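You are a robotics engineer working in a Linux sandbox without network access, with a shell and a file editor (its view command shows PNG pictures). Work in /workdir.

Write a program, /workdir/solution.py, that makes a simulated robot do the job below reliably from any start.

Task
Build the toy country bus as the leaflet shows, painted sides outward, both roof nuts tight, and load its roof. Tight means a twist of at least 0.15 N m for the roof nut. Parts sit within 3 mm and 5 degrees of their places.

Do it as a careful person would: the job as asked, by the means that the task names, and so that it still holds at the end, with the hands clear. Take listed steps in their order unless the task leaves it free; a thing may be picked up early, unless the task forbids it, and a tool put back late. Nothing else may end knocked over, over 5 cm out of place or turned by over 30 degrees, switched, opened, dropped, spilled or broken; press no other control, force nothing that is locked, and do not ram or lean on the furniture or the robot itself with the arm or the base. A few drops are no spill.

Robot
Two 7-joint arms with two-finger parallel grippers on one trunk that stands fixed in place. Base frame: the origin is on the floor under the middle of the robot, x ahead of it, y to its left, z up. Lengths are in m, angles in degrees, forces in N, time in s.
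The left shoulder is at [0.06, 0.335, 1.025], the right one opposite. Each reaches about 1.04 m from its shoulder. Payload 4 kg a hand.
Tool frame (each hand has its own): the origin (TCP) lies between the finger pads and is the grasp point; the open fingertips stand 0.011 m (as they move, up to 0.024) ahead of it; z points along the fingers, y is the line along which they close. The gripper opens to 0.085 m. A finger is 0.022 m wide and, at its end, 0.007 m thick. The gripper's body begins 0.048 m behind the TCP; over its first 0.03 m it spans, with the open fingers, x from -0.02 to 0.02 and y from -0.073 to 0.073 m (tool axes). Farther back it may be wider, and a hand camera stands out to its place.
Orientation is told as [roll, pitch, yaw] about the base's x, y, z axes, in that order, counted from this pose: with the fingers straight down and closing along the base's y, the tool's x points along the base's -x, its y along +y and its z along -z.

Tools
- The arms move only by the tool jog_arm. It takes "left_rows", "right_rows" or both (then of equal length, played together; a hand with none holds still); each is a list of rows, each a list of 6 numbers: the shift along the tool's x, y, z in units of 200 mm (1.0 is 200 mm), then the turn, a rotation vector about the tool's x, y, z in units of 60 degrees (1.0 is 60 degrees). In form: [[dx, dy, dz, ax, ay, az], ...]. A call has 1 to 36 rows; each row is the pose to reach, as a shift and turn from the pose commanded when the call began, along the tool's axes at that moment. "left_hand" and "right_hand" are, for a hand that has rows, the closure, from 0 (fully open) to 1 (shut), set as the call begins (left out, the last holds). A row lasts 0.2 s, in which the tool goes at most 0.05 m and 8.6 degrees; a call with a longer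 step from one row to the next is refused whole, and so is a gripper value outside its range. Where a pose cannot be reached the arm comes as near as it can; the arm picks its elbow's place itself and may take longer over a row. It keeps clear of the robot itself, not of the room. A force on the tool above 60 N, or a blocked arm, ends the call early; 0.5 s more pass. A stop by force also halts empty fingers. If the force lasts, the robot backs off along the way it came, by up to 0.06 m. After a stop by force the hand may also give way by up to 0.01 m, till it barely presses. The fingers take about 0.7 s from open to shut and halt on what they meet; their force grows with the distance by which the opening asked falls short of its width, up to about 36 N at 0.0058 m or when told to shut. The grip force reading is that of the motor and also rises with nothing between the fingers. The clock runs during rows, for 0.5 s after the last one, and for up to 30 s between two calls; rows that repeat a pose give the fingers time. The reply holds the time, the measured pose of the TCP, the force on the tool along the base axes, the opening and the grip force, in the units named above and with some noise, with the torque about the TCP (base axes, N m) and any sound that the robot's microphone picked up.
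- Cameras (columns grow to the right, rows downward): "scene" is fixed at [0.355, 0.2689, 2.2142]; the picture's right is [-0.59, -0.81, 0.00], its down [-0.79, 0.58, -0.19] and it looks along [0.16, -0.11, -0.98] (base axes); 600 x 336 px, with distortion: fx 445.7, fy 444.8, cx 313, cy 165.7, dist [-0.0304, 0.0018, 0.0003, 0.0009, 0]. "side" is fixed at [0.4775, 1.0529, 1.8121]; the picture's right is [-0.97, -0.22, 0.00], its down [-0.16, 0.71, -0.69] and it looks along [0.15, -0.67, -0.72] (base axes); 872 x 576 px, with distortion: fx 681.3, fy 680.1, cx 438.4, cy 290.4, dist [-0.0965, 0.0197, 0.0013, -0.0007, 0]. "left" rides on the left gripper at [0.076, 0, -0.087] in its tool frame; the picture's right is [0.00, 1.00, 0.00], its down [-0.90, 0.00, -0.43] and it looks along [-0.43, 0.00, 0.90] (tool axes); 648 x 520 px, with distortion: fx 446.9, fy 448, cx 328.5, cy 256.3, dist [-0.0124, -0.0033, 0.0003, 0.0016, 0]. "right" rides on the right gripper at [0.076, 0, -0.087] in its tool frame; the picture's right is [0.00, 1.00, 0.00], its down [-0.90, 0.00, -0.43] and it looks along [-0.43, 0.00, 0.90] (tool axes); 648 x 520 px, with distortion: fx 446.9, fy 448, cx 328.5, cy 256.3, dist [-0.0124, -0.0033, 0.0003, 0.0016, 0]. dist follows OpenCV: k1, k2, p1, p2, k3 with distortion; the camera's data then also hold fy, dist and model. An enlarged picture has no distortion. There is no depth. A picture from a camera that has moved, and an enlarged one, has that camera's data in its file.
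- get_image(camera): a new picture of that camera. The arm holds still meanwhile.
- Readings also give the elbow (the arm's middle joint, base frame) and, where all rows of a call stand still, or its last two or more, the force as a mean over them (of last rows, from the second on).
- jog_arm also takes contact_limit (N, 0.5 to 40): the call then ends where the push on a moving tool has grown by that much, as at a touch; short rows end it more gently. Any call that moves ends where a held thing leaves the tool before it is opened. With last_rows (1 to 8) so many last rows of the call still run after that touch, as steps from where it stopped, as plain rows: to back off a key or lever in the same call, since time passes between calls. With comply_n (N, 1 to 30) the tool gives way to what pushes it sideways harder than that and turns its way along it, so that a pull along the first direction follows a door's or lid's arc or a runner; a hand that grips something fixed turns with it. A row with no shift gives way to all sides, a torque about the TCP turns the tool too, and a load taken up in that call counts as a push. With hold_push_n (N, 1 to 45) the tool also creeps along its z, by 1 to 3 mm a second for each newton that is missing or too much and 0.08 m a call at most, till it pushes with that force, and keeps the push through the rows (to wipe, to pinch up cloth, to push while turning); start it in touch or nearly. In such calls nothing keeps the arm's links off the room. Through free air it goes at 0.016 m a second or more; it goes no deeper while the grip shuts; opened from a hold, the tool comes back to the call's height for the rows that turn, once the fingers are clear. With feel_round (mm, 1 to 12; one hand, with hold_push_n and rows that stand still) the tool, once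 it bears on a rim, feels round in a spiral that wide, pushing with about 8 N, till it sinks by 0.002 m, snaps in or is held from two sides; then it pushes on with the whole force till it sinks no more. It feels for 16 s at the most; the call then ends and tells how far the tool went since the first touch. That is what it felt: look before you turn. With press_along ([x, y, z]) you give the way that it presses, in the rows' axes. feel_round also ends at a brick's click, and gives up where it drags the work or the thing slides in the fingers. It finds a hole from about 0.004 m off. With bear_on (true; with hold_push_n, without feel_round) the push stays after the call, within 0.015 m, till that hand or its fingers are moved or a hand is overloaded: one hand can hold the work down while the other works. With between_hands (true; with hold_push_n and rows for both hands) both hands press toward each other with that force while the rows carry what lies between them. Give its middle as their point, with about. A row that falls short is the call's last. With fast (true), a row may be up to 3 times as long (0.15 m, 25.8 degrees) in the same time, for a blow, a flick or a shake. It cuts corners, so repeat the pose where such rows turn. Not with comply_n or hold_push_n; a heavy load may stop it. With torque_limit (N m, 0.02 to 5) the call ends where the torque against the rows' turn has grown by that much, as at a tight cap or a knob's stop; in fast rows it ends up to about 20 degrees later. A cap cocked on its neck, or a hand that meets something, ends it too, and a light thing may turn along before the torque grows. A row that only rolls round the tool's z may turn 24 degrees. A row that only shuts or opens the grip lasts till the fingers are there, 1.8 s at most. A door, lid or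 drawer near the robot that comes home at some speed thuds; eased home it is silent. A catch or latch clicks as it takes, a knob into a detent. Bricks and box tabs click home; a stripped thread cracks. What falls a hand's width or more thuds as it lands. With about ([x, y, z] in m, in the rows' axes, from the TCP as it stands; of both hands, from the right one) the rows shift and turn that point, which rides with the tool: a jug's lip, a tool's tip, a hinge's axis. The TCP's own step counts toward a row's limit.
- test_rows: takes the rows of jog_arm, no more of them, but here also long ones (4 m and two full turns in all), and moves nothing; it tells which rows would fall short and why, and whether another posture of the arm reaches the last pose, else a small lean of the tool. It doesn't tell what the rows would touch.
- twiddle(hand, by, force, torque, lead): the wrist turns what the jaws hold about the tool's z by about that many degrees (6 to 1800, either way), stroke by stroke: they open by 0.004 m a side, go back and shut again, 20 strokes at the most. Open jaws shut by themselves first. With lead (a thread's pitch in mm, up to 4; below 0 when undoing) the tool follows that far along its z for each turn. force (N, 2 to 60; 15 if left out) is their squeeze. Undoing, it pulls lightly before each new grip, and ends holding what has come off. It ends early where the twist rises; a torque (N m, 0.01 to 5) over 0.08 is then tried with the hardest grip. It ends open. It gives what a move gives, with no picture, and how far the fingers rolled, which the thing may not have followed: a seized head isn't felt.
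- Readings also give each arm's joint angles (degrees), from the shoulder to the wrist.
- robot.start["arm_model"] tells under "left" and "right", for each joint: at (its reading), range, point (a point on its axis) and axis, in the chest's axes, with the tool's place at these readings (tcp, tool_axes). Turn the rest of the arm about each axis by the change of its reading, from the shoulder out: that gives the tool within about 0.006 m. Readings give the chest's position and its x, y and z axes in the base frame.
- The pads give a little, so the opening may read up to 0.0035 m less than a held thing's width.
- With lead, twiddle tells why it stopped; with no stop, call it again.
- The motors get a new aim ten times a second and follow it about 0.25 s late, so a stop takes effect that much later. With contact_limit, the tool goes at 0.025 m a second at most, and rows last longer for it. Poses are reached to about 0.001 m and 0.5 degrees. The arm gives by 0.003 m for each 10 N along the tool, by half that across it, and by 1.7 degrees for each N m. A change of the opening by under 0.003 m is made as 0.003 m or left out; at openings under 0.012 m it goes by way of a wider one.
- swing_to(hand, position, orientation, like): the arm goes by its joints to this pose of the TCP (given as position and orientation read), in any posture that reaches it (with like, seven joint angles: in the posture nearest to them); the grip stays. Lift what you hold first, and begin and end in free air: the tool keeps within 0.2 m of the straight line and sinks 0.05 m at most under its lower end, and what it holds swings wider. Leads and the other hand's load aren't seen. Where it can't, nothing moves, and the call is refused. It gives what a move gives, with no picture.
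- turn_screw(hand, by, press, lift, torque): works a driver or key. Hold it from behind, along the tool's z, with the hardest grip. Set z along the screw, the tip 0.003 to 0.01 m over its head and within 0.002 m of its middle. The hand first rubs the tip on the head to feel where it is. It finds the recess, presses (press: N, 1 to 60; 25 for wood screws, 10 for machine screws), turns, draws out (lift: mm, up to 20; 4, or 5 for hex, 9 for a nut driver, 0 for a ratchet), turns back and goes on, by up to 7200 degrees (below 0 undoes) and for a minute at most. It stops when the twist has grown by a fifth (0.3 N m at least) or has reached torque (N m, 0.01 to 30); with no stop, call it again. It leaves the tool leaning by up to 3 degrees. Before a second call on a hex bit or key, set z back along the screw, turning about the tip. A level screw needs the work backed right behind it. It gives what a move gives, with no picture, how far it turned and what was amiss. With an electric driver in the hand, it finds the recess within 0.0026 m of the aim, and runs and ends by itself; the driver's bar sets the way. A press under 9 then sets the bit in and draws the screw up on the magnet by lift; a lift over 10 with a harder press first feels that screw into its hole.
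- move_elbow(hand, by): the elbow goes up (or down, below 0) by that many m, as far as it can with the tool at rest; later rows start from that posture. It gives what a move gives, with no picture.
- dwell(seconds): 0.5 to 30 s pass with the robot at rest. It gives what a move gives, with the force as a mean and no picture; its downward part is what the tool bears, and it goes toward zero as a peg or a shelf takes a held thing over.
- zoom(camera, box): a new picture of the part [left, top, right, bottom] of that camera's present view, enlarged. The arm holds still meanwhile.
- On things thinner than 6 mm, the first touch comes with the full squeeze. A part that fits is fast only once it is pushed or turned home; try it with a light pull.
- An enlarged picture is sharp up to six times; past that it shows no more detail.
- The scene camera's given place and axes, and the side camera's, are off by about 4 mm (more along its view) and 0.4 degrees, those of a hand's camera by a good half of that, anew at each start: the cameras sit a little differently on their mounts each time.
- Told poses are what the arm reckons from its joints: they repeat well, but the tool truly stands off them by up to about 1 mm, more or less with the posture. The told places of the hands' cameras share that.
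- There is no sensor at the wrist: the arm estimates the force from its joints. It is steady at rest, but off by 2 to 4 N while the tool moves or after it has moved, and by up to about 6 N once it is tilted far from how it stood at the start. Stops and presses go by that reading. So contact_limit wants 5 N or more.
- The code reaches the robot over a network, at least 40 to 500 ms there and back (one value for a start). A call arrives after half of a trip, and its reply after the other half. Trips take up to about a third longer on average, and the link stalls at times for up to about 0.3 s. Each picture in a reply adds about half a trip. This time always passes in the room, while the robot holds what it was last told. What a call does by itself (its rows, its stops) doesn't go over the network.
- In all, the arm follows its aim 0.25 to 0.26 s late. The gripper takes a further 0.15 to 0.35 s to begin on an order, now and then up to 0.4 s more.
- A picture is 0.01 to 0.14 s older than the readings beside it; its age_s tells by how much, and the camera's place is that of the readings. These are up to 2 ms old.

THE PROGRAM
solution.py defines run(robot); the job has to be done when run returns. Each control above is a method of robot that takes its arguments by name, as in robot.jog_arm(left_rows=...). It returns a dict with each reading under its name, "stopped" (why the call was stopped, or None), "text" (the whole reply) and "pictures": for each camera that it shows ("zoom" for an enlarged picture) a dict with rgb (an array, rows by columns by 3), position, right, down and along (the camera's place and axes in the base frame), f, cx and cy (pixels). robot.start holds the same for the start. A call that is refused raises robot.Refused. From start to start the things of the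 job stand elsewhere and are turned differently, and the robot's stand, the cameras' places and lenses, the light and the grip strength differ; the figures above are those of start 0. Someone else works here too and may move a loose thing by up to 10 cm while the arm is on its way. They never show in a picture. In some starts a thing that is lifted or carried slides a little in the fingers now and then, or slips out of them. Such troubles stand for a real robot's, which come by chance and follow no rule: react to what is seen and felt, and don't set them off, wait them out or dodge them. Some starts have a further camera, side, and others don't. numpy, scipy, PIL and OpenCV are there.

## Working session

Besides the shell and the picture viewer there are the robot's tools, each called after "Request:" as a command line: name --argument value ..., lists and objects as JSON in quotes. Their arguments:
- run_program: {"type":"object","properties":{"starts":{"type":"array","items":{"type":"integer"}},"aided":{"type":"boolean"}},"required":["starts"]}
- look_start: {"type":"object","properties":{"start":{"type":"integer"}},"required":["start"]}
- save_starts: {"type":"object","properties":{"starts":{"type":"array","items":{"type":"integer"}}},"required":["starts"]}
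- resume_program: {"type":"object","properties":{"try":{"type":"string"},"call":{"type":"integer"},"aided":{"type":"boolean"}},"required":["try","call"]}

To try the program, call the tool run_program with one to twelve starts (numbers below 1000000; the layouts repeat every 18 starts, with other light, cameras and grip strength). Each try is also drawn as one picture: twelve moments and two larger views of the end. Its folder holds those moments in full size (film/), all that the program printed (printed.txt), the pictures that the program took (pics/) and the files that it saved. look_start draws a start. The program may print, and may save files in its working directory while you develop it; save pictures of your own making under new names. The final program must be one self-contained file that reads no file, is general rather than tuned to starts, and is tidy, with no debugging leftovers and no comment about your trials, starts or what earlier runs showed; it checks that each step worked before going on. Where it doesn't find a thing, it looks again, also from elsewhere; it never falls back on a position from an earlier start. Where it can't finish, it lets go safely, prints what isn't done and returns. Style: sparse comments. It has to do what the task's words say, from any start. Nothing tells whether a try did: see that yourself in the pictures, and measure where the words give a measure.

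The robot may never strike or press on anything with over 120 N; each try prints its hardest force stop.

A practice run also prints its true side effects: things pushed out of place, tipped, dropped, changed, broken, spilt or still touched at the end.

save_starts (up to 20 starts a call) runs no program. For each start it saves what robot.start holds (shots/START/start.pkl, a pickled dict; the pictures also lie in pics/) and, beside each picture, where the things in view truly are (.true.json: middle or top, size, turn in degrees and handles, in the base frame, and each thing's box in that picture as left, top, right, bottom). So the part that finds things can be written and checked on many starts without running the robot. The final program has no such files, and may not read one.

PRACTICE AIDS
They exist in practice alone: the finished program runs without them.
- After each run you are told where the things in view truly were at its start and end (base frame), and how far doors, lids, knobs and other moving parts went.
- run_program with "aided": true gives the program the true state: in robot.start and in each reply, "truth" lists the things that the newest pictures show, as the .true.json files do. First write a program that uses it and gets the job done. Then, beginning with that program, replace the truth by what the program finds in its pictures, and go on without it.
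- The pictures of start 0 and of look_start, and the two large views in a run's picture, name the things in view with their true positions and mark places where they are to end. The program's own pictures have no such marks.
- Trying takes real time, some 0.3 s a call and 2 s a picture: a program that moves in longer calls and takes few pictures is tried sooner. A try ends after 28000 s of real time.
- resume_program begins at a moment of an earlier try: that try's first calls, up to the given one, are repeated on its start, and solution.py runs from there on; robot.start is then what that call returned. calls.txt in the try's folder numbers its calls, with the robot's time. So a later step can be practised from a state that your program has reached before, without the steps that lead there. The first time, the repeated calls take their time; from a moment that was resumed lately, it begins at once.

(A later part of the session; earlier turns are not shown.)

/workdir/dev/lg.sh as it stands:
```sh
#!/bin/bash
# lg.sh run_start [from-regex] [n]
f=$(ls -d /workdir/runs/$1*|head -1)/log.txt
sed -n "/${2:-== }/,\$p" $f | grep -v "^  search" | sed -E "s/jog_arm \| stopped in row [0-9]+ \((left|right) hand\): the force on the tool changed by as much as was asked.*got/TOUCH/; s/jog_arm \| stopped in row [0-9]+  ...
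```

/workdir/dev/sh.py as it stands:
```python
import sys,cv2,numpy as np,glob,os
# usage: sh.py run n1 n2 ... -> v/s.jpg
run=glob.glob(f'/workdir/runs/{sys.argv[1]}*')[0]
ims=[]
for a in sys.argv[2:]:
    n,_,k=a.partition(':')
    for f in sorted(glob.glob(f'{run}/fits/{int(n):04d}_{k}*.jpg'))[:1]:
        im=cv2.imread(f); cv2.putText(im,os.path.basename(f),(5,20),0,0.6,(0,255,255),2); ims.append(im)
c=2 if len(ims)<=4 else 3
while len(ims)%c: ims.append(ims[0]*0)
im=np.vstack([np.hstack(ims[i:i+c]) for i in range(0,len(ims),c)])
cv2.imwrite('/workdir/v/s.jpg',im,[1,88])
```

View /workdir/runs/017_start41/film.png

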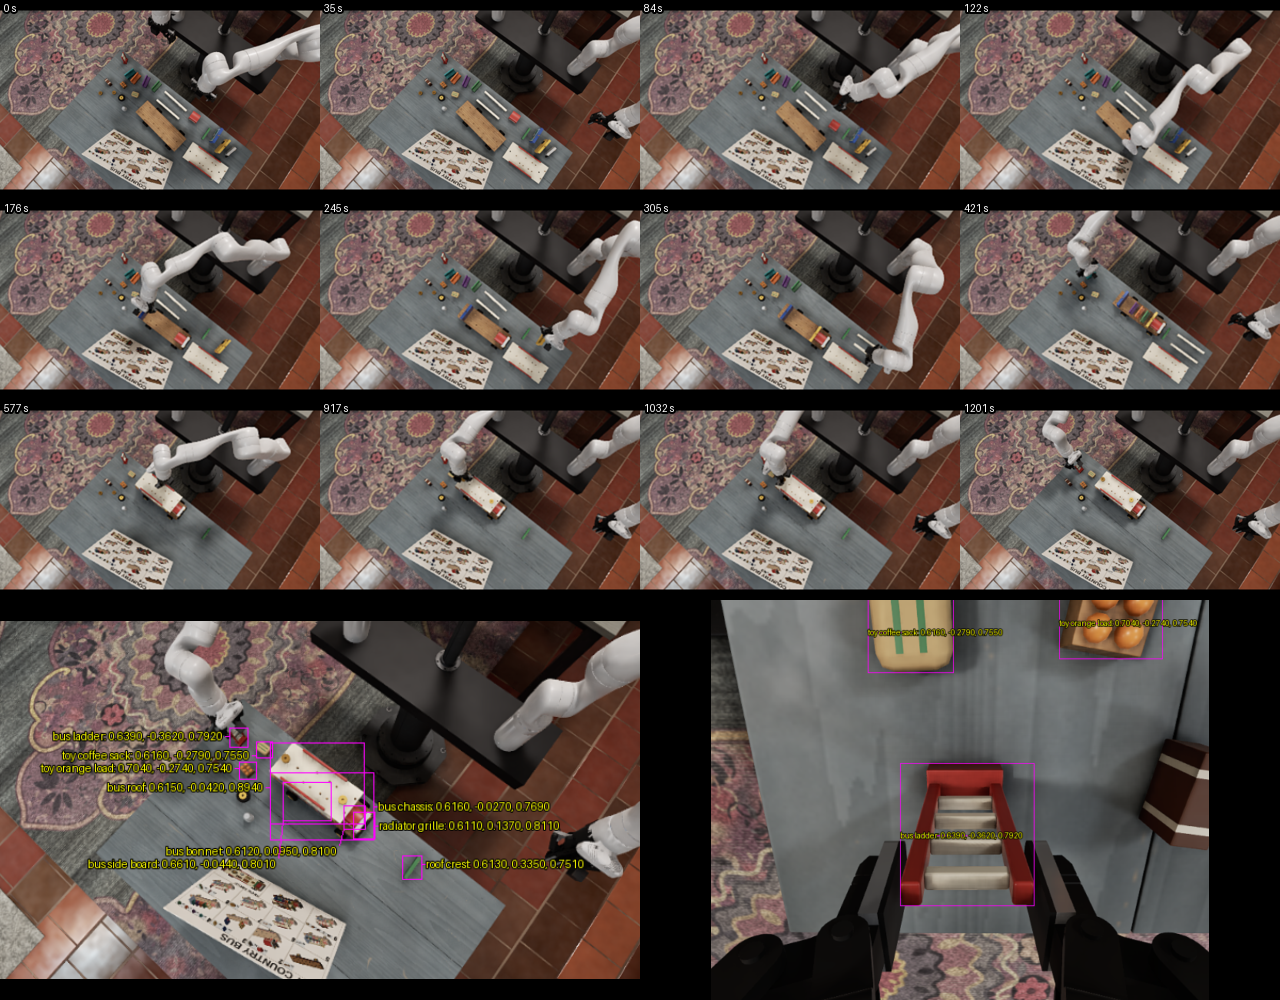

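```bash
cd /workdir; W=130 dev/lg.sh 017_start41 "== .*windscreen" 125
```

```text
== #106 t185 cpu61 windscreen
 #106 t185 take windscreen m3.1 left w12 o24 at (0.0 -2.5 98.5) yaw 174>182 lean (-1.0 -9.9) ease 195 58 from (614.5 451.5) to (74
 #110 fit windscreen q0.97 (0.3 0.0 0.2)(-0.0 -0.0 -0.1)
 misfit take (0.2 0.4)
 #115 gripped 12.0 (-0.0 0.0 -0.5)(0.0 0.2 0.0)
 #119 fit windscreen held q0.90 (0.9 0.1 0.9)(-0.1 -0.3 -0.1)
 #119 fit chassis q0.90 (0.1 -0.2 -0.2)(-0.0 -0.0 0.2)
 misfit line_up (44.4 1.5)
 #122 fit windscreen held q0.91 (0.3 -0.0 0.5)(-0.0 -0.1 -0.0)
 #122 fit chassis q0.89 (-0.1 -0.0 0.1)(-0.0 -0.0 0.0)
 misfit line_up (12.7 0.6)
 #124 fit windscreen held q0.92 (0.1 -0.0 0.2)(-0.0 -0.0 0.0)
 #124 fit chassis q0.88 (-0.1 0.1 0.2)(0.0 -0.0 0.0)
 misfit push_home (2.7 2.0)
 #126 fit windscreen held q0.92 (-0.0 -0.0 0.0)(-0.0 0.1 0.0)
 #126 fit chassis q0.87 (-0.0 -0.2 -0.0)(-0.0 -0.0 0.0)
 misfit push_home (2.6 2.1)
 #128 fit windscreen held q0.92 (-0.4 -0.0 -0.1)(-0.0 0.3 0.0)
 #128 fit chassis q0.89 (-0.1 -0.1 0.1)(0.0 -0.0 -0.0)
 misfit push_home (2.5 2.0)
 #130 fit windscreen held q0.89 (0.4 0.0 0.2)(0.0 -0.2 0.0)
 #130 fit chassis q0.89 (-0.1 0.1 -0.1)(-0.0 -0.0 0.0)
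 misfit line_up (10.8 1.6)
 #132 TOUCH [[-0.3, 0.4, 1.8]]
 #133 fit windscreen held q0.92 (-0.2 -0.0 -0.1)(-0.0 0.2 0.0)
 #133 fit chassis q0.90 (0.1 -0.1 0.1)(0.0 -0.0 0.1)
 misfit push_home (2.4 1.8)
 #135 fit windscreen held q0.92 (-0.1 0.0 0.1)(-0.0 0.1 0.0)
 #135 fit chassis q0.88 (0.1 -0.3 -0.0)(0.0 -0.0 -0.0)
 misfit push_home (2.2 1.6)
 #137 fit windscreen held q0.92 (-0.1 0.0 -0.1)(0.0 0.0 0.0)
 #137 fit chassis q0.89 (-0.2 0.2 -0.0)(0.0 -0.0 -0.1)
 misfit push_home (2.5 2.1)
 #139 fit windscreen held q0.89 (0.6 0.0 0.2)(-0.0 0.1 -0.0)
 #139 fit chassis q0.89 (-0.4 0.4 -0.3)(0.0 -0.0 0.2)
 misfit line_up (11.1 2.2)
 #141 fit windscreen held q0.89 (0.1 -0.0 0.2)(-0.0 -0.3 -0.0)
 #141 fit chassis q0.87 (0.0 -0.1 -0.1)(-0.0 -0.0 -0.0)
 misfit line_up (13.3 1.2)
 #143 TOUCH [[0.4, 1.5, 1.0]]
 #144 fit windscreen held q0.91 (-0.4 -0.0 -0.2)(0.0 0.0 -0.0)
 #144 fit chassis q0.89 (0.1 0.0 0.2)(0.0 -0.0 0.0)
 misfit push_home (11.7 1.4)
 #146 fit windscreen held q0.91 (-0.0 0.0 -0.1)(0.0 0.0 -0.0)
 #146 fit chassis q0.88 (0.0 -0.0 0.1)(0.0 -0.0 -0.0)
 misfit line_up (11.4 2.9)
 #148 fit windscreen held q0.92 (0.0 0.0 -0.1)(0.0 -0.1 -0.0)
 #148 fit chassis q0.89 (-0.1 -0.0 -0.0)(-0.0 -0.0 -0.0)
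 misfit line_up (12.2 0.7)
 #149 TOUCH [[-0.1, -0.6, 1.1]]
 #150 fit windscreen held q0.91 (-0.1 -0.0 0.0)(-0.0 0.1 0.0)
 #150 fit chassis q0.88 (0.2 -0.2 -0.0)(-0.0 -0.0 0.0)
 misfit push_home (2.3 1.8)
 #152 fit windscreen held q0.93 (0.0 0.0 -0.0)(-0.0 0.1 0.0)
 #152 fit chassis q0.88 (-0.1 0.2 -0.1)(-0.0 -0.0 0.0)
 misfit push_home (2.2 2.1)
 #154 fit windscreen held q0.94 (-0.3 -0.0 0.0)(-0.0 0.2 -0.1)
 #154 fit chassis q0.87 (0.0 -0.2 0.0)(-0.0 -0.0 0.0)
 misfit push_home (2.4 2.6)
 #156 fit windscreen held q0.92 (0.6 0.0 0.2)(0.0 -0.4 0.0)
 #156 fit chassis q0.88 (-0.3 -0.1 0.1)(0.0 -0.0 -0.0)
 misfit line_up (11.7 2.5)
 #158 fit windscreen held q0.91 (0.1 0.0 0.1)(0.0 -0.0 0.0)
 #158 fit chassis q0.89 (0.2 0.4 0.1)(-0.0 -0.0 0.0)
 misfit line_up (12.3 0.4)
 #159 TOUCH [[0.4, 1.1, 0.2]]
 #160 fit windscreen held q0.89 (0.0 0.0 0.1)(0.1 -0.0 0.1)
 #160 fit chassis q0.89 (-0.0 0.0 0.0)(-0.0 -0.0 0.2)
 misfit push_home (10.9 2.0)
 #162 fit windscreen held q0.91 (-0.0 0.0 0.0)(0.0 0.1 0.0)
 #162 fit chassis q0.90 (-0.4 -0.0 -0.2)(-0.0 -0.0 -0.1)
 misfit line_up (12.6 3.6)
 #164 fit windscreen held q0.92 (0.0 -0.0 -0.0)(0.0 -0.1 -0.0)
 #164 fit chassis q0.88 (0.5 -0.3 0.2)(0.0 -0.0 -0.0)
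 misfit line_up (12.0 0.3)
 #165 TOUCH [[-0.2, 0.3, -0.1]]
 #166 fit windscreen held q0.92 (-0.1 -0.0 0.0)(-0.0 0.1 -0.0)
 #166 fit chassis q0.88 (-0.0 -0.0 0.0)(-0.0 -0.0 0.0)
 misfit push_home (11.4 1.8)
PRINT Trying again: the windscreen did not go onto its pegs.
 #172 fit windscreen held q0.90 (0.0 0.0 0.1)(0.0 -0.0 0.0)
 #174 TOUCH [[-0.4, 1.9, 1.0]]
 #175 t251 take windscreen m3.1 left w12 o24 at (0.0 -2.5 98.5) yaw 183>183 lean (0.5 -10.0) ease 164 61 from (591.0 402.9) to (73
 #179 fit windscreen q0.97 (-2.5 0.9 0.3)(-0.0 -0.0 0.0)
 misfit take (0.3 2.6)
 #183 gripped 12.0 (0.6 0.0 -0.0)(0.0 -0.0 0.0)
 #187 fit windscreen held q0.91 (0.8 0.1 0.8)(-0.0 -0.4 0.0)
 #187 fit chassis q0.91 (-0.2 0.0 -0.1)(-0.0 0.0 0.0)
 misfit line_up (43.9 0.8)
 #190 fit windscreen held q0.93 (0.2 0.0 0.5)(-0.0 -0.1 -0.0)
 #190 fit chassis q0.88 (-0.2 0.3 0.1)(0.0 -0.0 -0.1)
 misfit line_up (11.4 0.2)
 #191 TOUCH [[2.0, -0.8, 0.1]]
 #192 fit windscreen held q0.93 (-0.1 -0.0 0.0)(-0.0 0.1 0.0)
 #192 fit chassis q0.89 (-0.2 -0.4 -0.1)(-0.0 -0.0 0.0)
 misfit push_home (2.1 1.6)
 #195 fit chassis q0.90 (0.2 0.1 -0.1)(-0.0 0.0 -0.1)
 #195 fit windscreen q0.94 (0.0 -0.1 0.2)(-0.1 0.1 0.1)
 misfit check (0.2 0.2)
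 #195 t272 take board m4.0 left w12 o24 at (0.0 0.0 28.5) yaw 266>273 lean (-0.0 -0.1) ease 61 177 from (572.5 59.9) to (566.3 487
 #199 fit board q1.00 (0.1 -0.0 0.2)(0.0 0.0 0.1)
 misfit take (0.2 0.2)
 #203 gripped 12.0 (-0.0 0.0 -0.2)(0.0 0.1 0.0)
 #207 fit board held q0.97 (0.1 0.0 0.1)(0.0 0.0 -0.0)
 #209 TOUCH [[-0.5, 1.0, 0.6]]
 #210 t292 take board m2.9 left w12 o20 at (-0.0 0.0 37.5) yaw 268>273 lean (-0.0 -0.1) ease 63 125 from (645.2 54.4) to (638.3 48
 #214 fit board q0.99 (0.1 0.6 0.0)(0.0 -0.0 0.0)
 misfit take (0.0 0.6)
 #218 gripped 12.0 (0.7 0.0 0.1)(0.0 0.2 0.0)
 #222 fit board held q0.99 (0.0 0.0 0.2)(0.0 0.0 0.0)
 #224 TOUCH [[1.5, 1.7, 2.0]]
 #225 t311 take bonnet m3.4 left w56 o68 at (0.0 0.0 31.5) yaw 273>270 lean (-5.0 -0.5) ease 37 117 from (738.0 227.8) to (616.4 2
 #229 fit chassis q0.88 (0.3 -0.4 0.2)(0.0 0.0 -0.1)
 misfit take (0.2 0.6)
 #233 gripped 56.0 (0.0 0.0 0.0)(0.0 0.2 0.0)
 #237 fit chassis q0.87 (2.9 -0.0 0.4)(0.0 -0.0 1.5)
== #237 t328 cpu76 green seat
 #237 t328 take green seat m2.5 left w74 o85 at (7.5 0.0 38.5) yaw 89>92 lean (0.0 0.0) ease 46 127 from (575.8 -96.8) to (620.3 1
 #242 fit green seat q0.95 (0.4 2.9 0.4)(-0.0 -0.0 -0.3)
 misfit take (0.4 3.0)
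 #246 gripped 74.0 (0.2 0.0 -0.4)(0.0 -0.1 0.0)
 #250 fit green seat held q0.94 (-0.0 -0.0 -0.5)(0.3 -0.0 0.1)
 #250 fit chassis q0.95 (0.5 0.9 -0.4)(0.0 -0.0 0.2)
 misfit line_up (19.9 0.9)
 #253 fit green seat held q0.93 (0.1 0.3 -0.4)(-0.1 0.0 0.1)
```

```bash
cd /workdir; W=150 dev/lg.sh 017_start41 "== .*roof" 120 | sed -E 's/twiddle \| //'
```

```text
== #401 t557 cpu94 roof
 #403 fit chassis q0.93 (0.1 -0.0 -0.0)(0.0 -0.0 -0.1)
 #403 t560 take roof m3.7 left w6 o18 at (-0.3 -52.6 35.6) yaw 94>91 lean (-0.0 0.1) ease 78 62 from (750.5 436.4) to (617.0 -37.5)
 #406 fit roof q0.95 (0.1 -0.4 0.2)(-0.0 -0.0 -0.1)
 misfit take (0.2 0.5)
 #410 gripped 6.8 (0.2 0.0 -0.2)(0.0 0.0 0.0)
 #414 fit roof held q0.94 (-0.2 0.1 -0.2)(-0.0 -0.1 -0.2)
 #414 fit chassis q0.86 (0.0 0.0 -0.0)(0.0 0.0 0.0)
 misfit line_up (25.3 1.1)
 #417 fit roof held q0.94 (-0.0 0.0 -0.0)(-0.0 0.1 -0.0)
 #417 fit chassis q0.00 (0.0 0.0 0.0)(0.0 0.0 0.0)
 misfit line_up (18.0 1.0)
 #419 TOUCH [[-0.3, 0.8, 1.3]]
 #420 fit roof held q0.92 (0.0 0.0 0.2)(-0.0 -0.3 0.0)
 #420 fit chassis q0.89 (0.1 -0.1 0.1)(0.0 0.0 0.1)
 misfit push_home (1.5 1.2)
 #423 fit chassis q0.88 (0.1 -0.0 0.2)(0.0 0.0 -0.2)
 #423 fit roof q0.94 (0.4 -0.1 1.0)(-0.1 -0.1 0.1)
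 misfit check (1.2 0.5)
== #423 t583 cpu97 nut
 #423 t583 take nut m1.0 right w25 o37 at (0.0 0.0 26.5) yaw 144>210 lean (-0.0 -0.0) ease 2 11 from (782.3 -288.6) to (616.5 59.1)
 #427 fit nut q0.92 (-0.0 0.6 0.4)(0.0 0.0 -0.0)
 misfit take (0.4 0.7)
 #431 gripped 26.0 (1.0 0.0 -0.4)(0.0 0.3 0.0)
 #435 fit nut held q0.93 (-0.5 -0.2 0.4)(-0.1 0.1 0.0)
 #435 fit roof q0.93 (-0.0 -2.3 0.9)(0.0 -0.0 -0.0)
 misfit line_up (19.1 1.9)
 #438 fit nut held q0.97 (-0.0 -0.0 0.1)(-0.1 0.1 -0.0)
 #438 fit roof q0.92 (0.2 -0.0 0.1)(-0.0 -0.0 0.1)
 misfit line_up (10.7 0.2)
 #440 fingers rolled: 880.0 / strokes: 6 [[-0.3, 0.6, -0.7]]
 #441 fit roof q0.91 (0.3 0.5 -0.2)(-0.0 0.0 -0.0)
 #443 fingers rolled: 720.0 / strokes: 5 [[-2.4, 1.1, 0.6]]
 #444 fit roof q0.91 (-0.2 -0.1 0.1)(-0.0 -0.0 0.1)
 #446 fingers rolled: 593.0 / strokes: 6 / stopped: the twist at the wrist rose to the torque asked for [[-0.5, -0.2, -0.4]]
 #447 fit roof q0.96 (-0.4 -0.4 0.4)(0.0 -0.0 0.0)
 #449 fingers rolled: 2.0 / strokes: 2 / stopped: the twist at the wrist rose to the torque asked for [[-2.1, 2.4, -1.5]]
 #450 fit roof q0.93 (-0.2 0.2 -0.0)(-0.0 -0.0 -0.1)
 #452 fit roof q0.93 (-0.1 0.2 -0.1)(-0.0 -0.0 0.0)
 #452 fit nut q0.97 (-0.8 -0.3 0.4)(0.0 0.0 -0.0)
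 misfit check (0.4 0.8)
== #452 t809 cpu99 nut
 #452 t809 take nut m1.8 right w25 o37 at (-2.5 0.0 28.5) yaw 179>90 lean (-0.3 -15.0) ease 26 96 from (842.1 -356.0) to (686.7 -352.3)
 #455 fit nut q0.94 (0.2 0.9 0.3)(-0.0 0.0 0.0)
 misfit take (0.3 0.9)
 #459 gripped 24.1 (-0.1 0.0 -0.3)(0.0 0.3 0.0)
 #463 fit nut held q0.98 (0.1 -0.1 -0.4)(0.0 0.0 -0.0)
 #465 TOUCH [[-1.5, 1.9, 1.5]]
 #466 t831 take nut m2.3 right w25 o37 at (0.0 0.0 26.5) yaw 270>271 lean (0.0 -0.0) ease 97 100 from (687.3 -352.5) to (618.1 -149.8)
 #470 fit nut q0.93 (-0.3 -0.7 0.3)(-0.0 0.0 -0.0)
 misfit take (0.3 0.8)
 #474 gripped 24.1 (0.1 0.0 0.7)(0.0 -0.2 0.0)
 #478 fit nut held q0.97 (0.0 -0.4 0.7)(-0.2 -0.0 0.0)
 #478 fit roof q0.97 (0.6 -0.8 -0.8)(0.0 0.0 0.0)
 misfit line_up (20.0 1.7)
 #481 fit nut held q0.98 (0.0 0.1 0.2)(-0.1 -0.0 0.0)
 #481 fit roof q0.97 (-0.1 0.0 0.1)(-0.0 0.0 0.0)
 misfit line_up (12.3 0.4)
 #482 TOUCH [[-1.3, -0.7, 1.2]]
 #483 fingers rolled: 970.0 / strokes: 6 [[-1.1, 0.1, 0.4]]
 #484 fit roof q0.94 (0.5 0.0 0.3)(0.0 0.0 0.0)
 #486 fingers rolled: 720.0 / strokes: 5 [[-2.4, 0.3, -0.2]]
 #487 fit roof q0.94 (0.1 0.1 0.2)(0.0 0.0 -0.0)
 #489 fingers rolled: 490.0 / strokes: 5 / stopped: the twist at the wrist rose to the torque asked for [[-1.7, 1.9, -0.3]]
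 #490 fit roof q0.96 (-0.1 0.3 -0.1)(0.0 0.0 0.2)
 #492 fingers rolled: 2.0 / strokes: 2 / stopped: the twist at the wrist rose to the torque asked for [[-0.9, 1.0, 0.7]]
 #493 fit roof q0.97 (-0.1 0.2 -0.0)(0.0 0.0 -0.0)
 #495 fit roof q0.95 (0.2 0.0 -0.1)(-0.0 -0.0 -0.0)
 #495 fit nut q0.96 (-1.2 0.1 0.3)(0.0 0.0 -0.0)
 misfit check (0.3 1.2)
== #495 t1046 cpu101 ladder
 #495 t1046 take ladder m3.1 right w38 o50 at (7.5 0.0 97.5) yaw 297>270 lean (4.4 2.3) ease 28 100 from (567.8 -382.1) to (644.5 -180.5)
 #499 fit ladder q0.96 (0.4 -0.3 -0.5)(-0.0 -0.0 0.2)
 misfit take (-0.5 0.6)
 #503 gripped 38.0 (-0.1 0.0 -0.0)(0.0 -0.3 0.0)
 #507 fit ladder held q0.91 (-0.2 -0.4 -0.5)(-0.4 0.1 0.0)
 #507 fit chassis q0.99 (0.0 -0.1 0.0)(-0.0 0.0 0.4)
 misfit line_up (98.7 2.1)
 #509 TOUCH [[0.9, 0.0, 2.5]]
 #511 fit ladder held q0.91 (-0.0 -0.2 -0.1)(-0.2 0.1 0.0)
 #511 fit chassis q0.99 (-0.0 0.1 -0.0)(0.0 -0.0 -0.4)
 misfit line_up (102.5 1.1)
 #513 TOUCH [[-2.3, 0.4, 2.4]]
 #515 fit ladder held q0.90 (0.0 -0.1 -0.1)(0.0 0.1 0.0)
 #515 fit chassis q0.97 (0.0 0.1 -0.0)(0.0 -0.0 -0.6)
 misfit line_up (102.5 1.3)
 #517 TOUCH [[-1.1, 0.4, 0.3]]
 #519 fit ladder held q0.91 (-0.0 -0.0 -0.2)(0.3 0.1 0.0)
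 #519 fit chassis q0.98 (-0.0 -0.1 0.0)(-0.0 -0.0 -0.4)
 misfit line_up (102.4 1.5)
 #521 TOUCH [[-1.9, 0.2, 2.4]]
 #523 TOUCH [[-1.3, 1.3, 2.3]]
 #524 fit ladder held q0.91 (-0.0 -0.1 -0.0)(0.1 0.1 0.0)
 #524 fit chassis q0.00 (0.0 0.0 0.0)(0.0 0.0 0.0)
 misfit push_home (96.3 0.5)
 #526 fit ladder held q0.64 (0.0 -0.8 0.2)(-0.2 -0.0 0.0)
PRINT Trying again: the ladder is not seen in the fingers.
 #531 fit ladder held q0.53 (-0.0 1.5 -0.6)(-0.4 -0.0 -0.0)
 #534 t1091 take ladder m3.1 right w38 o50 at (7.5 0.0 97.5) yaw 270>270 lean (5.0 -0.0) ease 118 103 from (638.2 -363.7) to (641.8 -181.0)
 #537 fit ladder q0.65 (-3.8 -25.2 -0.1)(0.0 0.0 2.1)
 #537 REFIND ladder
 refound (637.1 -410.3 740.6) (0.0 0.0 1.0) -91
PRINT Trying again: the ladder was not where it had been.
 #546 t1114 take ladder m3.1 right w38 o50 at (7.5 0.0 97.5) yaw 269>270 lean (5.0 -0.1) ease 106 104 from (637.1 -410.3) to (641.8 -181.0)
 #549 fit ladder q0.93 (0.5 -0.7 -0.8)(-0.0 0.0 0.3)
 misfit take (-0.8 1.0)
 #553 gripped 38.0 (0.2 0.0 -1.4)(0.0 -0.1 0.0)
 #557 fit ladder held q0.92 (0.1 -0.2 -0.9)(-0.2 0.1 0.0)
 #557 fit chassis q0.00 (0.0 0.0 0.0)(0.0 0.0 0.0)
PRINT Trying again: the bus is not seen under the hand.
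 #562 fit ladder held q0.93 (-0.0 -0.2 -0.4)(-0.0 0.0 0.0)
 #564 TOUCH [[-1.1, -0.4, 0.8]]
 #565 t1145 take ladder m3.1 right w38 o50 at (7.5 0.0 97.5) yaw 270>270 lean (5.0 -0.0) ease 117 103 from (639.2 -364.6) to (641.8 -181.0)
 #568 fit ladder q0.95 (-0.5 0.2 -0.7)(-0.0 0.0 0.0)
 misfit take (-0.7 0.5)
 #572 gripped 38.0 (-0.1 0.0 -0.2)(0.0 -0.1 0.0)
 #576 fit ladder held q0.93 (0.2 -0.1 -0.7)(-0.2 -0.1 -0.0)
 #576 fit chassis q0.78 (-0.0 -2.3 0.2)(-0.0 0.0 0.0)
 misfit line_up (98.7 1.7)
 #578 TOUCH [[-1.9, 0.8, 1.2]]
```

```bash
cd /workdir; python3 dev/sh.py 017_start41 423:roof 435:roof 441 447 507:chassis 511:ladder
```

```text
(no output)
```

View /workdir/v/s.jpg

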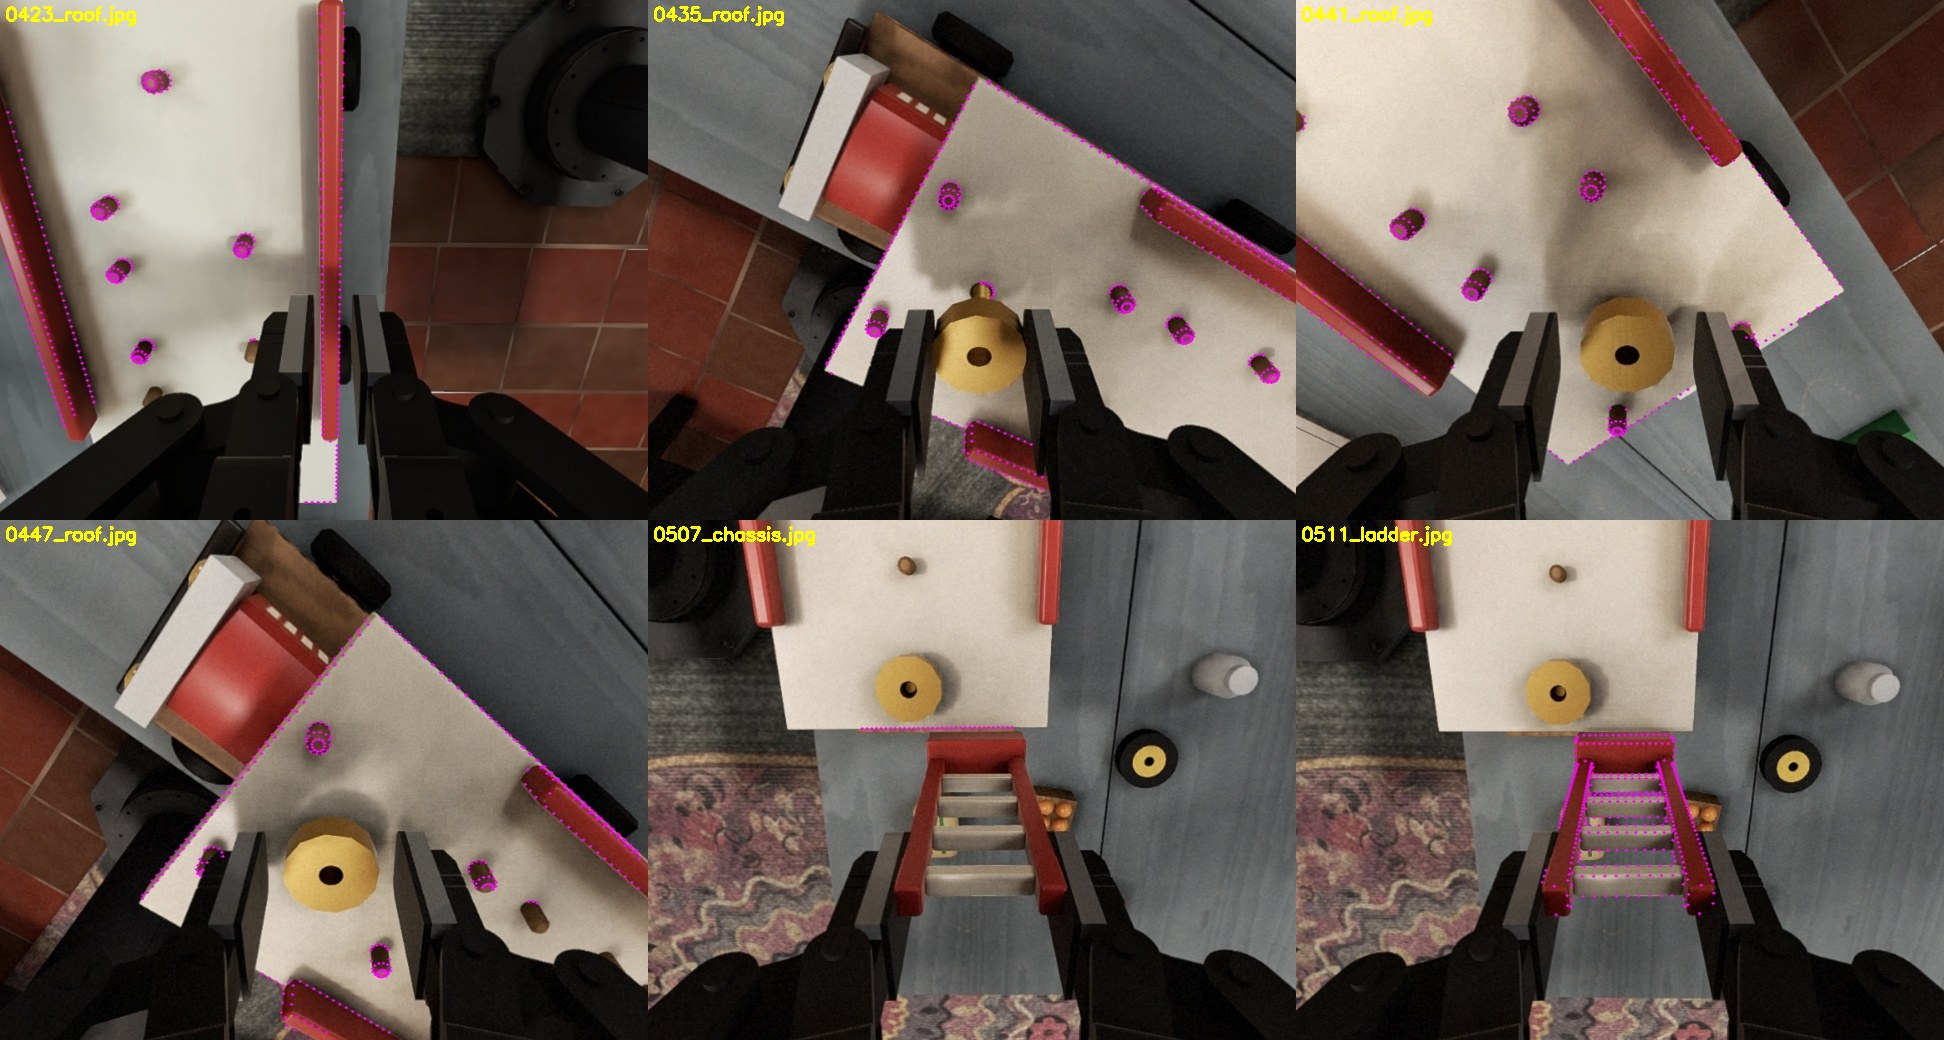

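```bash
cd /workdir; W=130 dev/lg.sh 017_start45 "== .*roof" 75; echo; grep -n -B12 -A10 "#156 jog" runs/017_start45/log.txt | cut -c1-150
```

```text
== #352 t511 cpu89 roof
 #355 fit chassis q0.90 (0.4 0.5 -0.9)(-0.0 0.0 -0.0)
 #355 t518 take roof m3.7 left w6 o18 at (-0.3 -52.6 35.6) yaw 101>90 lean (-0.0 0.0) ease 70 63 from (762.9 409.1) to (616.7 -37.
 #358 fit roof q0.93 (0.5 0.5 0.7)(0.1 0.0 0.4)
 misfit take (0.8 1.5)
 #362 gripped 6.7 (0.1 0.0 0.4)(0.0 0.3 0.0)
 #366 fit roof held q0.90 (-0.1 0.5 1.1)(-0.1 -0.4 -0.1)
 #366 fit chassis q0.82 (1.6 -0.5 -0.0)(-0.0 -0.0 0.9)
 misfit line_up (28.7 3.7)
 #369 fit roof held q0.91 (-0.1 -0.0 0.2)(0.0 0.2 -0.0)
 #369 fit chassis q0.00 (0.0 0.0 0.0)(0.0 0.0 0.0)
 misfit line_up (19.8 0.9)
 #371 TOUCH [[-0.1, 0.0, -0.1]]
 #372 fit roof held q0.85 (0.0 0.0 1.1)(-0.1 -0.3 -0.1)
 #372 fit chassis q0.91 (-1.4 0.4 -0.0)(0.0 0.0 -0.9)
 misfit push_home (11.3 3.5)
 #373 TOUCH [[-0.4, -1.0, 1.4]]
 #374 fit roof held q0.83 (-0.0 -0.0 0.6)(-0.2 0.2 -0.0)
 #374 fit chassis q0.89 (0.0 0.1 -0.0)(0.0 -0.0 -0.0)
 misfit push_home (10.9 3.4)
 #376 fit roof held q0.81 (-0.2 -0.0 1.2)(-0.1 -0.4 -0.1)
 #376 fit chassis q0.90 (0.1 -0.0 -0.0)(0.0 -0.0 0.2)
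 misfit push_home (10.5 4.0)
 #378 fit roof held q0.90 (0.2 -0.1 -1.7)(-4.6 0.2 0.3)
 #378 fit chassis q0.00 (0.0 0.0 0.0)(0.0 0.0 0.0)
 misfit line_up (21.0 4.3)
 #380 fit roof held q0.89 (0.0 0.0 -0.2)(-0.0 0.0 0.0)
 #380 fit chassis q0.86 (1.1 -0.6 -0.0)(-0.0 -0.0 0.9)
 misfit line_up (19.2 2.4)
 #382 fit roof held q0.89 (-0.0 -0.0 -0.0)(-0.0 0.0 0.0)
 #382 fit chassis q0.00 (0.0 0.0 0.0)(0.0 0.0 0.0)
 misfit line_up (18.9 0.6)
 #383 TOUCH [[2.2, 0.4, -1.2]]
 #384 fit roof held q0.89 (-0.0 -0.0 0.2)(-0.5 0.2 -0.0)
 #384 fit chassis q0.90 (-1.1 0.4 0.1)(0.0 0.0 -0.9)
 misfit push_home (17.4 3.6)
 #386 fit roof held q0.89 (0.0 -0.0 -0.1)(-0.2 -0.0 -0.0)
 #386 fit chassis q0.91 (-0.1 -0.1 0.0)(-0.0 0.0 -0.0)
 misfit line_up (19.9 4.7)
 #388 fit roof held q0.89 (0.0 0.0 -0.1)(-0.1 -0.1 0.0)
 #388 fit chassis q0.95 (1.2 -0.4 -0.0)(-0.0 -0.0 0.8)
 misfit line_up (20.0 2.5)
 #390 fit roof held q0.90 (-0.0 0.0 -0.1)(-0.0 -0.0 0.0)
 #390 fit chassis q0.00 (0.0 0.0 0.0)(0.0 0.0 0.0)
 misfit line_up (18.9 0.9)
 #392 TOUCH [[-0.4, 0.2, 0.6]]
 #393 fit roof held q0.89 (-0.0 -0.1 -0.0)(-2.8 0.0 -0.1)
 #393 fit chassis q0.94 (-1.2 0.6 0.1)(0.0 0.0 -0.9)
 misfit push_home (16.8 3.3)
 #395 fit roof held q0.90 (-0.0 0.0 -0.3)(-0.1 0.1 0.0)
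 #395 fit chassis q0.85 (-0.2 -0.3 -0.0)(-0.0 0.0 0.1)
 misfit line_up (21.9 3.1)
 #397 fit roof held q0.89 (-0.0 0.0 -0.1)(-0.1 -0.1 0.0)
 #397 fit chassis q0.70 (1.2 -1.1 -0.1)(-0.0 -0.0 1.0)
 misfit line_up (19.2 3.2)
 #399 fit roof held q0.89 (-0.0 -0.0 -0.0)(0.0 0.0 0.0)
 #399 fit chassis q0.87 (-1.3 0.7 0.1)(0.0 0.0 -0.9)
 misfit line_up (19.5 3.3)
 #401 fit roof held q0.90 (0.0 0.0 -0.0)(0.0 0.0 0.0)
 #401 fit chassis q0.00 (0.0 0.0 0.0)(0.0 0.0 0.0)
 misfit line_up (19.6 0.7)
 #402 TOUCH [[1.2, -0.4, -1.3]]
 #403 fit roof held q0.89 (0.0 0.0 0.2)(0.0 -0.1 -0.0)
 #403 fit chassis q0.90 (-0.0 0.3 0.0)(0.0 0.0 -0.0)
 misfit push_home (17.4 2.2)
 #405 fit roof held q0.90 (-0.0 -0.0 -0.1)(-0.0 -0.0 -0.0)
 #405 fit chassis q0.00 (0.0 0.0 0.0)(0.0 0.0 0.0)
 misfit line_up (17.5 2.3)
 #407 fit roof held q0.89 (-0.0 -0.0 -0.0)(0.0 0.0 0.0)
 #407 fit chassis q0.99 (0.2 0.3 0.0)(0.0 0.0 0.0)
 misfit line_up (19.3 0.9)
 #409 TOUCH [[1.2, -0.1, -1.9]]
 #410 fit roof held q0.88 (0.0 0.0 0.2)(0.1 -0.0 -0.0)
 #410 fit chassis q0.97 (-0.2 0.0 0.0)(-0.0 0.0 -0.1)
 misfit push_home (17.4 2.4)

126-   #131 fit windscreen q0.95 (-0.3 -0.1 0.4)(-0.1 -0.2 -0.2)
127-     misfit check (0.5 0.3)
128- #131 t193 take board m4.0 left w12 o24 at (-0.0 0.0 28.5) yaw 274>271 lean (0.0 -0.0) ease 37 183 from (565.8 60.3) to (566.7 488.6)
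129-   #135 fit board q0.99 (-0.2 0.4 0.2)(0.0 0.0 0.0)
130-     misfit take (0.2 0.5)
131-   #139 gripped 12.0 (-0.3 0.0 -0.5)(0.0 -0.1 0.0)
132-   #143 fit board held q0.95 (-0.0 -0.0 0.1)(0.1 -0.0 0.1)
133-   #145 jog_arm | stopped in row 4 (left hand): TOUCH [[1.8, -0.7, 0.2]]
134- #146 t213 take board m3.5 left w12 o20 at (0.0 0.0 30.5) yaw 268>271 lean (-0.0 -0.0) ease 59 138 from (622.1 51.8) to (626.7 488.4)
135-   #150 fit board q0.99 (2.4 0.5 0.1)(0.0 0.0 0.1)
136-     misfit take (0.1 2.6)
137-   #154 gripped 12.0 (0.6 0.0 0.5)(0.0 0.1 0.0)
138:   #156 jog_arm | stopped in row 10 (left hand): the held thing left the tool; the commanded pose is now the measured one [[-0.5, -1.0, -0.7]]
139-PRINT Trying again: the left arm was stopped: stopped in row 10 (left hand): the held thing left the tool; the commanded pose is now the measured 
140- #157 REFIND board
141-  search board 2.20(627.0 483.5)-91 2.20(627.0 483.5)-91 1.94(627.1 483.4)89
142-  mark not cream 0.68
143-  mark not cream 1.68
144-  refound (627.0 483.5 740.1) (-0.0 0.0 1.0) -91
145- #169 t253 take board m4.0 left w12 o24 at (-0.0 0.0 28.5) yaw 269>271 lean (-0.0 -0.1) ease 139 138 from (627.0 483.5) to (626.7 488.4)
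146-   #171 fit board q1.00 (0.1 0.3 0.1)(0.0 -0.0 0.1)
147-     misfit take (0.1 0.3)
148-   #175 gripped 12.0 (-0.3 0.0 -0.7)(0.0 0.2 0.0)
```

```bash
cd /workdir; W=130 dev/lg.sh 017_start48 "== .*roof" 40;  grep -n -B6 -A6 "#139 jog" runs/017_start48/log.txt | cut -c1-150; grep "fit chassis" runs/017_start48/log.txt | awk '{printf "%s %s; ", $1, $4}'
```

```text
== #351 t520 cpu90 roof
 #353 fit chassis q0.92 (-0.1 0.0 -0.3)(0.0 0.0 0.0)
 #353 t523 take roof m3.7 left w6 o18 at (-0.4 -52.6 35.7) yaw 273>270 lean (0.0 -0.0) ease 64 26 from (762.6 454.5) to (618.8 -36
 #356 fit roof q0.92 (-0.7 -0.3 0.7)(0.0 -0.0 -0.2)
 misfit take (0.8 1.1)
 #360 gripped 6.8 (-0.2 0.0 -0.6)(0.0 0.1 0.0)
 #361 jog_arm | stopped in row 4 (left hand): the held thing left the tool; the commanded pose is now the measured one [[1.6, -0.4
PRINT Trying again: the left arm was stopped: stopped in row 4 (left hand): the held thing left the tool; the commanded pose is no
 #362 REFIND roof
 refound (711.5 454.8 740.2) (-0.0 -0.0 1.0) -83
 #372 fit chassis q0.91 (-0.1 0.1 -0.1)(0.0 0.0 -0.0)
 #372 t560 take roof m3.7 left w6 o18 at (-0.3 -52.6 36.5) yaw 277>270 lean (-0.0 0.0) ease 113 26 from (711.5 454.8) to (618.7 -3
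 #375 fit roof q0.92 (0.6 -0.6 0.9)(0.0 -0.0 0.1)
 misfit take (1.0 0.9)
 #379 gripped 6.8 (0.3 -0.0 -0.1)(0.0 0.1 0.0)
 #383 fit roof held q0.85 (-0.0 -0.5 -0.6)(-0.2 0.4 -0.2)
 #383 fit chassis q0.83 (-0.4 -0.3 0.0)(-0.0 0.0 0.1)
 misfit line_up (26.2 1.8)
 #386 fit roof held q0.91 (-0.3 0.2 0.4)(0.3 0.1 0.2)
 #386 fit chassis q0.75 (0.2 0.1 -0.0)(0.0 -0.0 0.2)
 misfit line_up (20.5 0.9)
 #388 TOUCH [[0.4, -0.5, 0.1]]
 #389 fit roof held q0.92 (-0.1 0.1 0.2)(0.1 0.2 0.0)
 #389 fit chassis q0.81 (0.2 0.2 -0.0)(0.0 -0.0 -0.0)
 misfit push_home (2.0 0.9)
 #392 fit chassis q0.81 (-0.0 -0.1 -0.0)(-0.0 -0.0 0.0)
 #392 fit roof q0.91 (0.4 -0.4 1.3)(-0.1 -0.1 -0.2)
 misfit check (1.5 1.0)
== #392 t586 cpu99 nut
 #392 t586 take nut m2.0 right w25 o37 at (-2.5 0.0 27.5) yaw 151>270 lean (-2.4 -4.4) ease 19 99 from (784.7 -352.0) to (661.7 -4
 #396 fit nut q0.84 (-1.3 0.9 0.4)(0.0 0.0 -0.0)
 misfit take (0.4 1.5)
 #400 gripped 25.5 (0.8 0.0 -0.0)(0.0 0.1 0.0)
 #404 fit nut held q0.96 (-0.0 -0.1 0.1)(-0.2 0.0 0.0)
 #406 TOUCH [[-0.6, 0.7, 1.2]]
 #407 t610 take nut m1.7 right w25 o37 at (0.0 0.0 26.5) yaw 270>270 lean (0.0 -0.0) ease 106 8 from (662.2 -435.9) to (618.3 60.5
 #410 fit nut q0.92 (-0.1 -0.3 0.1)(-0.0 0.0 -0.0)
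 misfit take (0.1 0.3)
 #414 gripped 25.5 (0.3 0.0 0.1)(0.0 0.2 0.0)
 #418 fit nut held q0.96 (0.0 -0.2 0.1)(-0.1 0.0 -0.0)
107-   #127 fit board held q0.96 (0.0 0.0 -0.9)(0.2 0.0 -0.1)
108-   #129 jog_arm | stopped in row 5 (left hand): TOUCH [[1.7, -1.2, 0.8]]
109- #130 t198 take board m2.4 left w12 o20 at (2.5 0.0 38.5) yaw 264>275 lean (5.0 -0.6) ease 70 135 from (636.7 61.7) to (638.6 452.6)
110-   #134 fit board q0.99 (-0.1 -0.0 0.3)(0.0 -0.0 -0.1)
111-     misfit take (0.3 0.2)
112-   #138 gripped 12.0 (0.2 0.0 -0.8)(0.0 -0.1 0.0)
113:   #139 jog_arm | stopped in row 3 (left hand): the held thing left the tool; the commanded pose is now the measured one [[0.7, 0.1, 0.0]]
114-PRINT Trying again: the left arm was stopped: stopped in row 3 (left hand): the held thing left the tool; the commanded pose is now the measured o
115- #140 REFIND board
116-  search board 1.87(642.1 62.0)-91 1.87(642.1 62.0)-91 1.87(642.1 62.0)-91
117-  mark not cream 0.24
118-  mark not cream 0.34
119-  refound (642.1 62.0 740.3) (0.0 0.0 1.0) -91
#35 q0.92; #38 q0.91; #40 q0.91; #43 q0.89; #45 q0.89; #53 q0.86; #65 q0.90; #68 q0.83; #70 q0.87; #73 q0.90; #86 q0.88; #89 q0.86; #91 q0.85; #94 q0.85; #106 q0.87; #109 q0.85; #112 q0.86; #115 q0.86; #171 q0.84; #179 q0.83; #201 q0.91; #203 q0.90; #206 q0.89; #209 q0.90; #221 q0.87; #224 q0.86; #226 q0.87; #229 q0.88; #241 q0.86; #244 q0.85; #247 q0.84; #250 q0.86; #262 q0.91; #265 q0.89; #268 q0.87; #271 q0.88; #292 q0.84; #300 q0.85; #313 q0.92; #316 q0.82; #325 q0.83; #338 q0.93; #341 q0.89; #351 q0.89; #353 q0.92; #372 q0.91; #383 q0.83; #386 q0.75; #389 q0.81; #392 q0.81; #491 q0.93; #494 q0.99; #497 q1.00; #499 q0.99; #501 q0.94; #503 q0.99; #506 q0.93; #508 q0.90; #510 q0.88; #512 q0.99; #514 q0.94; #517 q1.00; #519 q0.99; #522 q0.99; #524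 q0.82; #526 q0.82; #528 q0.99; #530 q0.85; #533 q0.99; #554 q0.91; #558 q0.79; #562 q0.85; #566 q0.80; #571 q0.92; #573 q0.00; 
```

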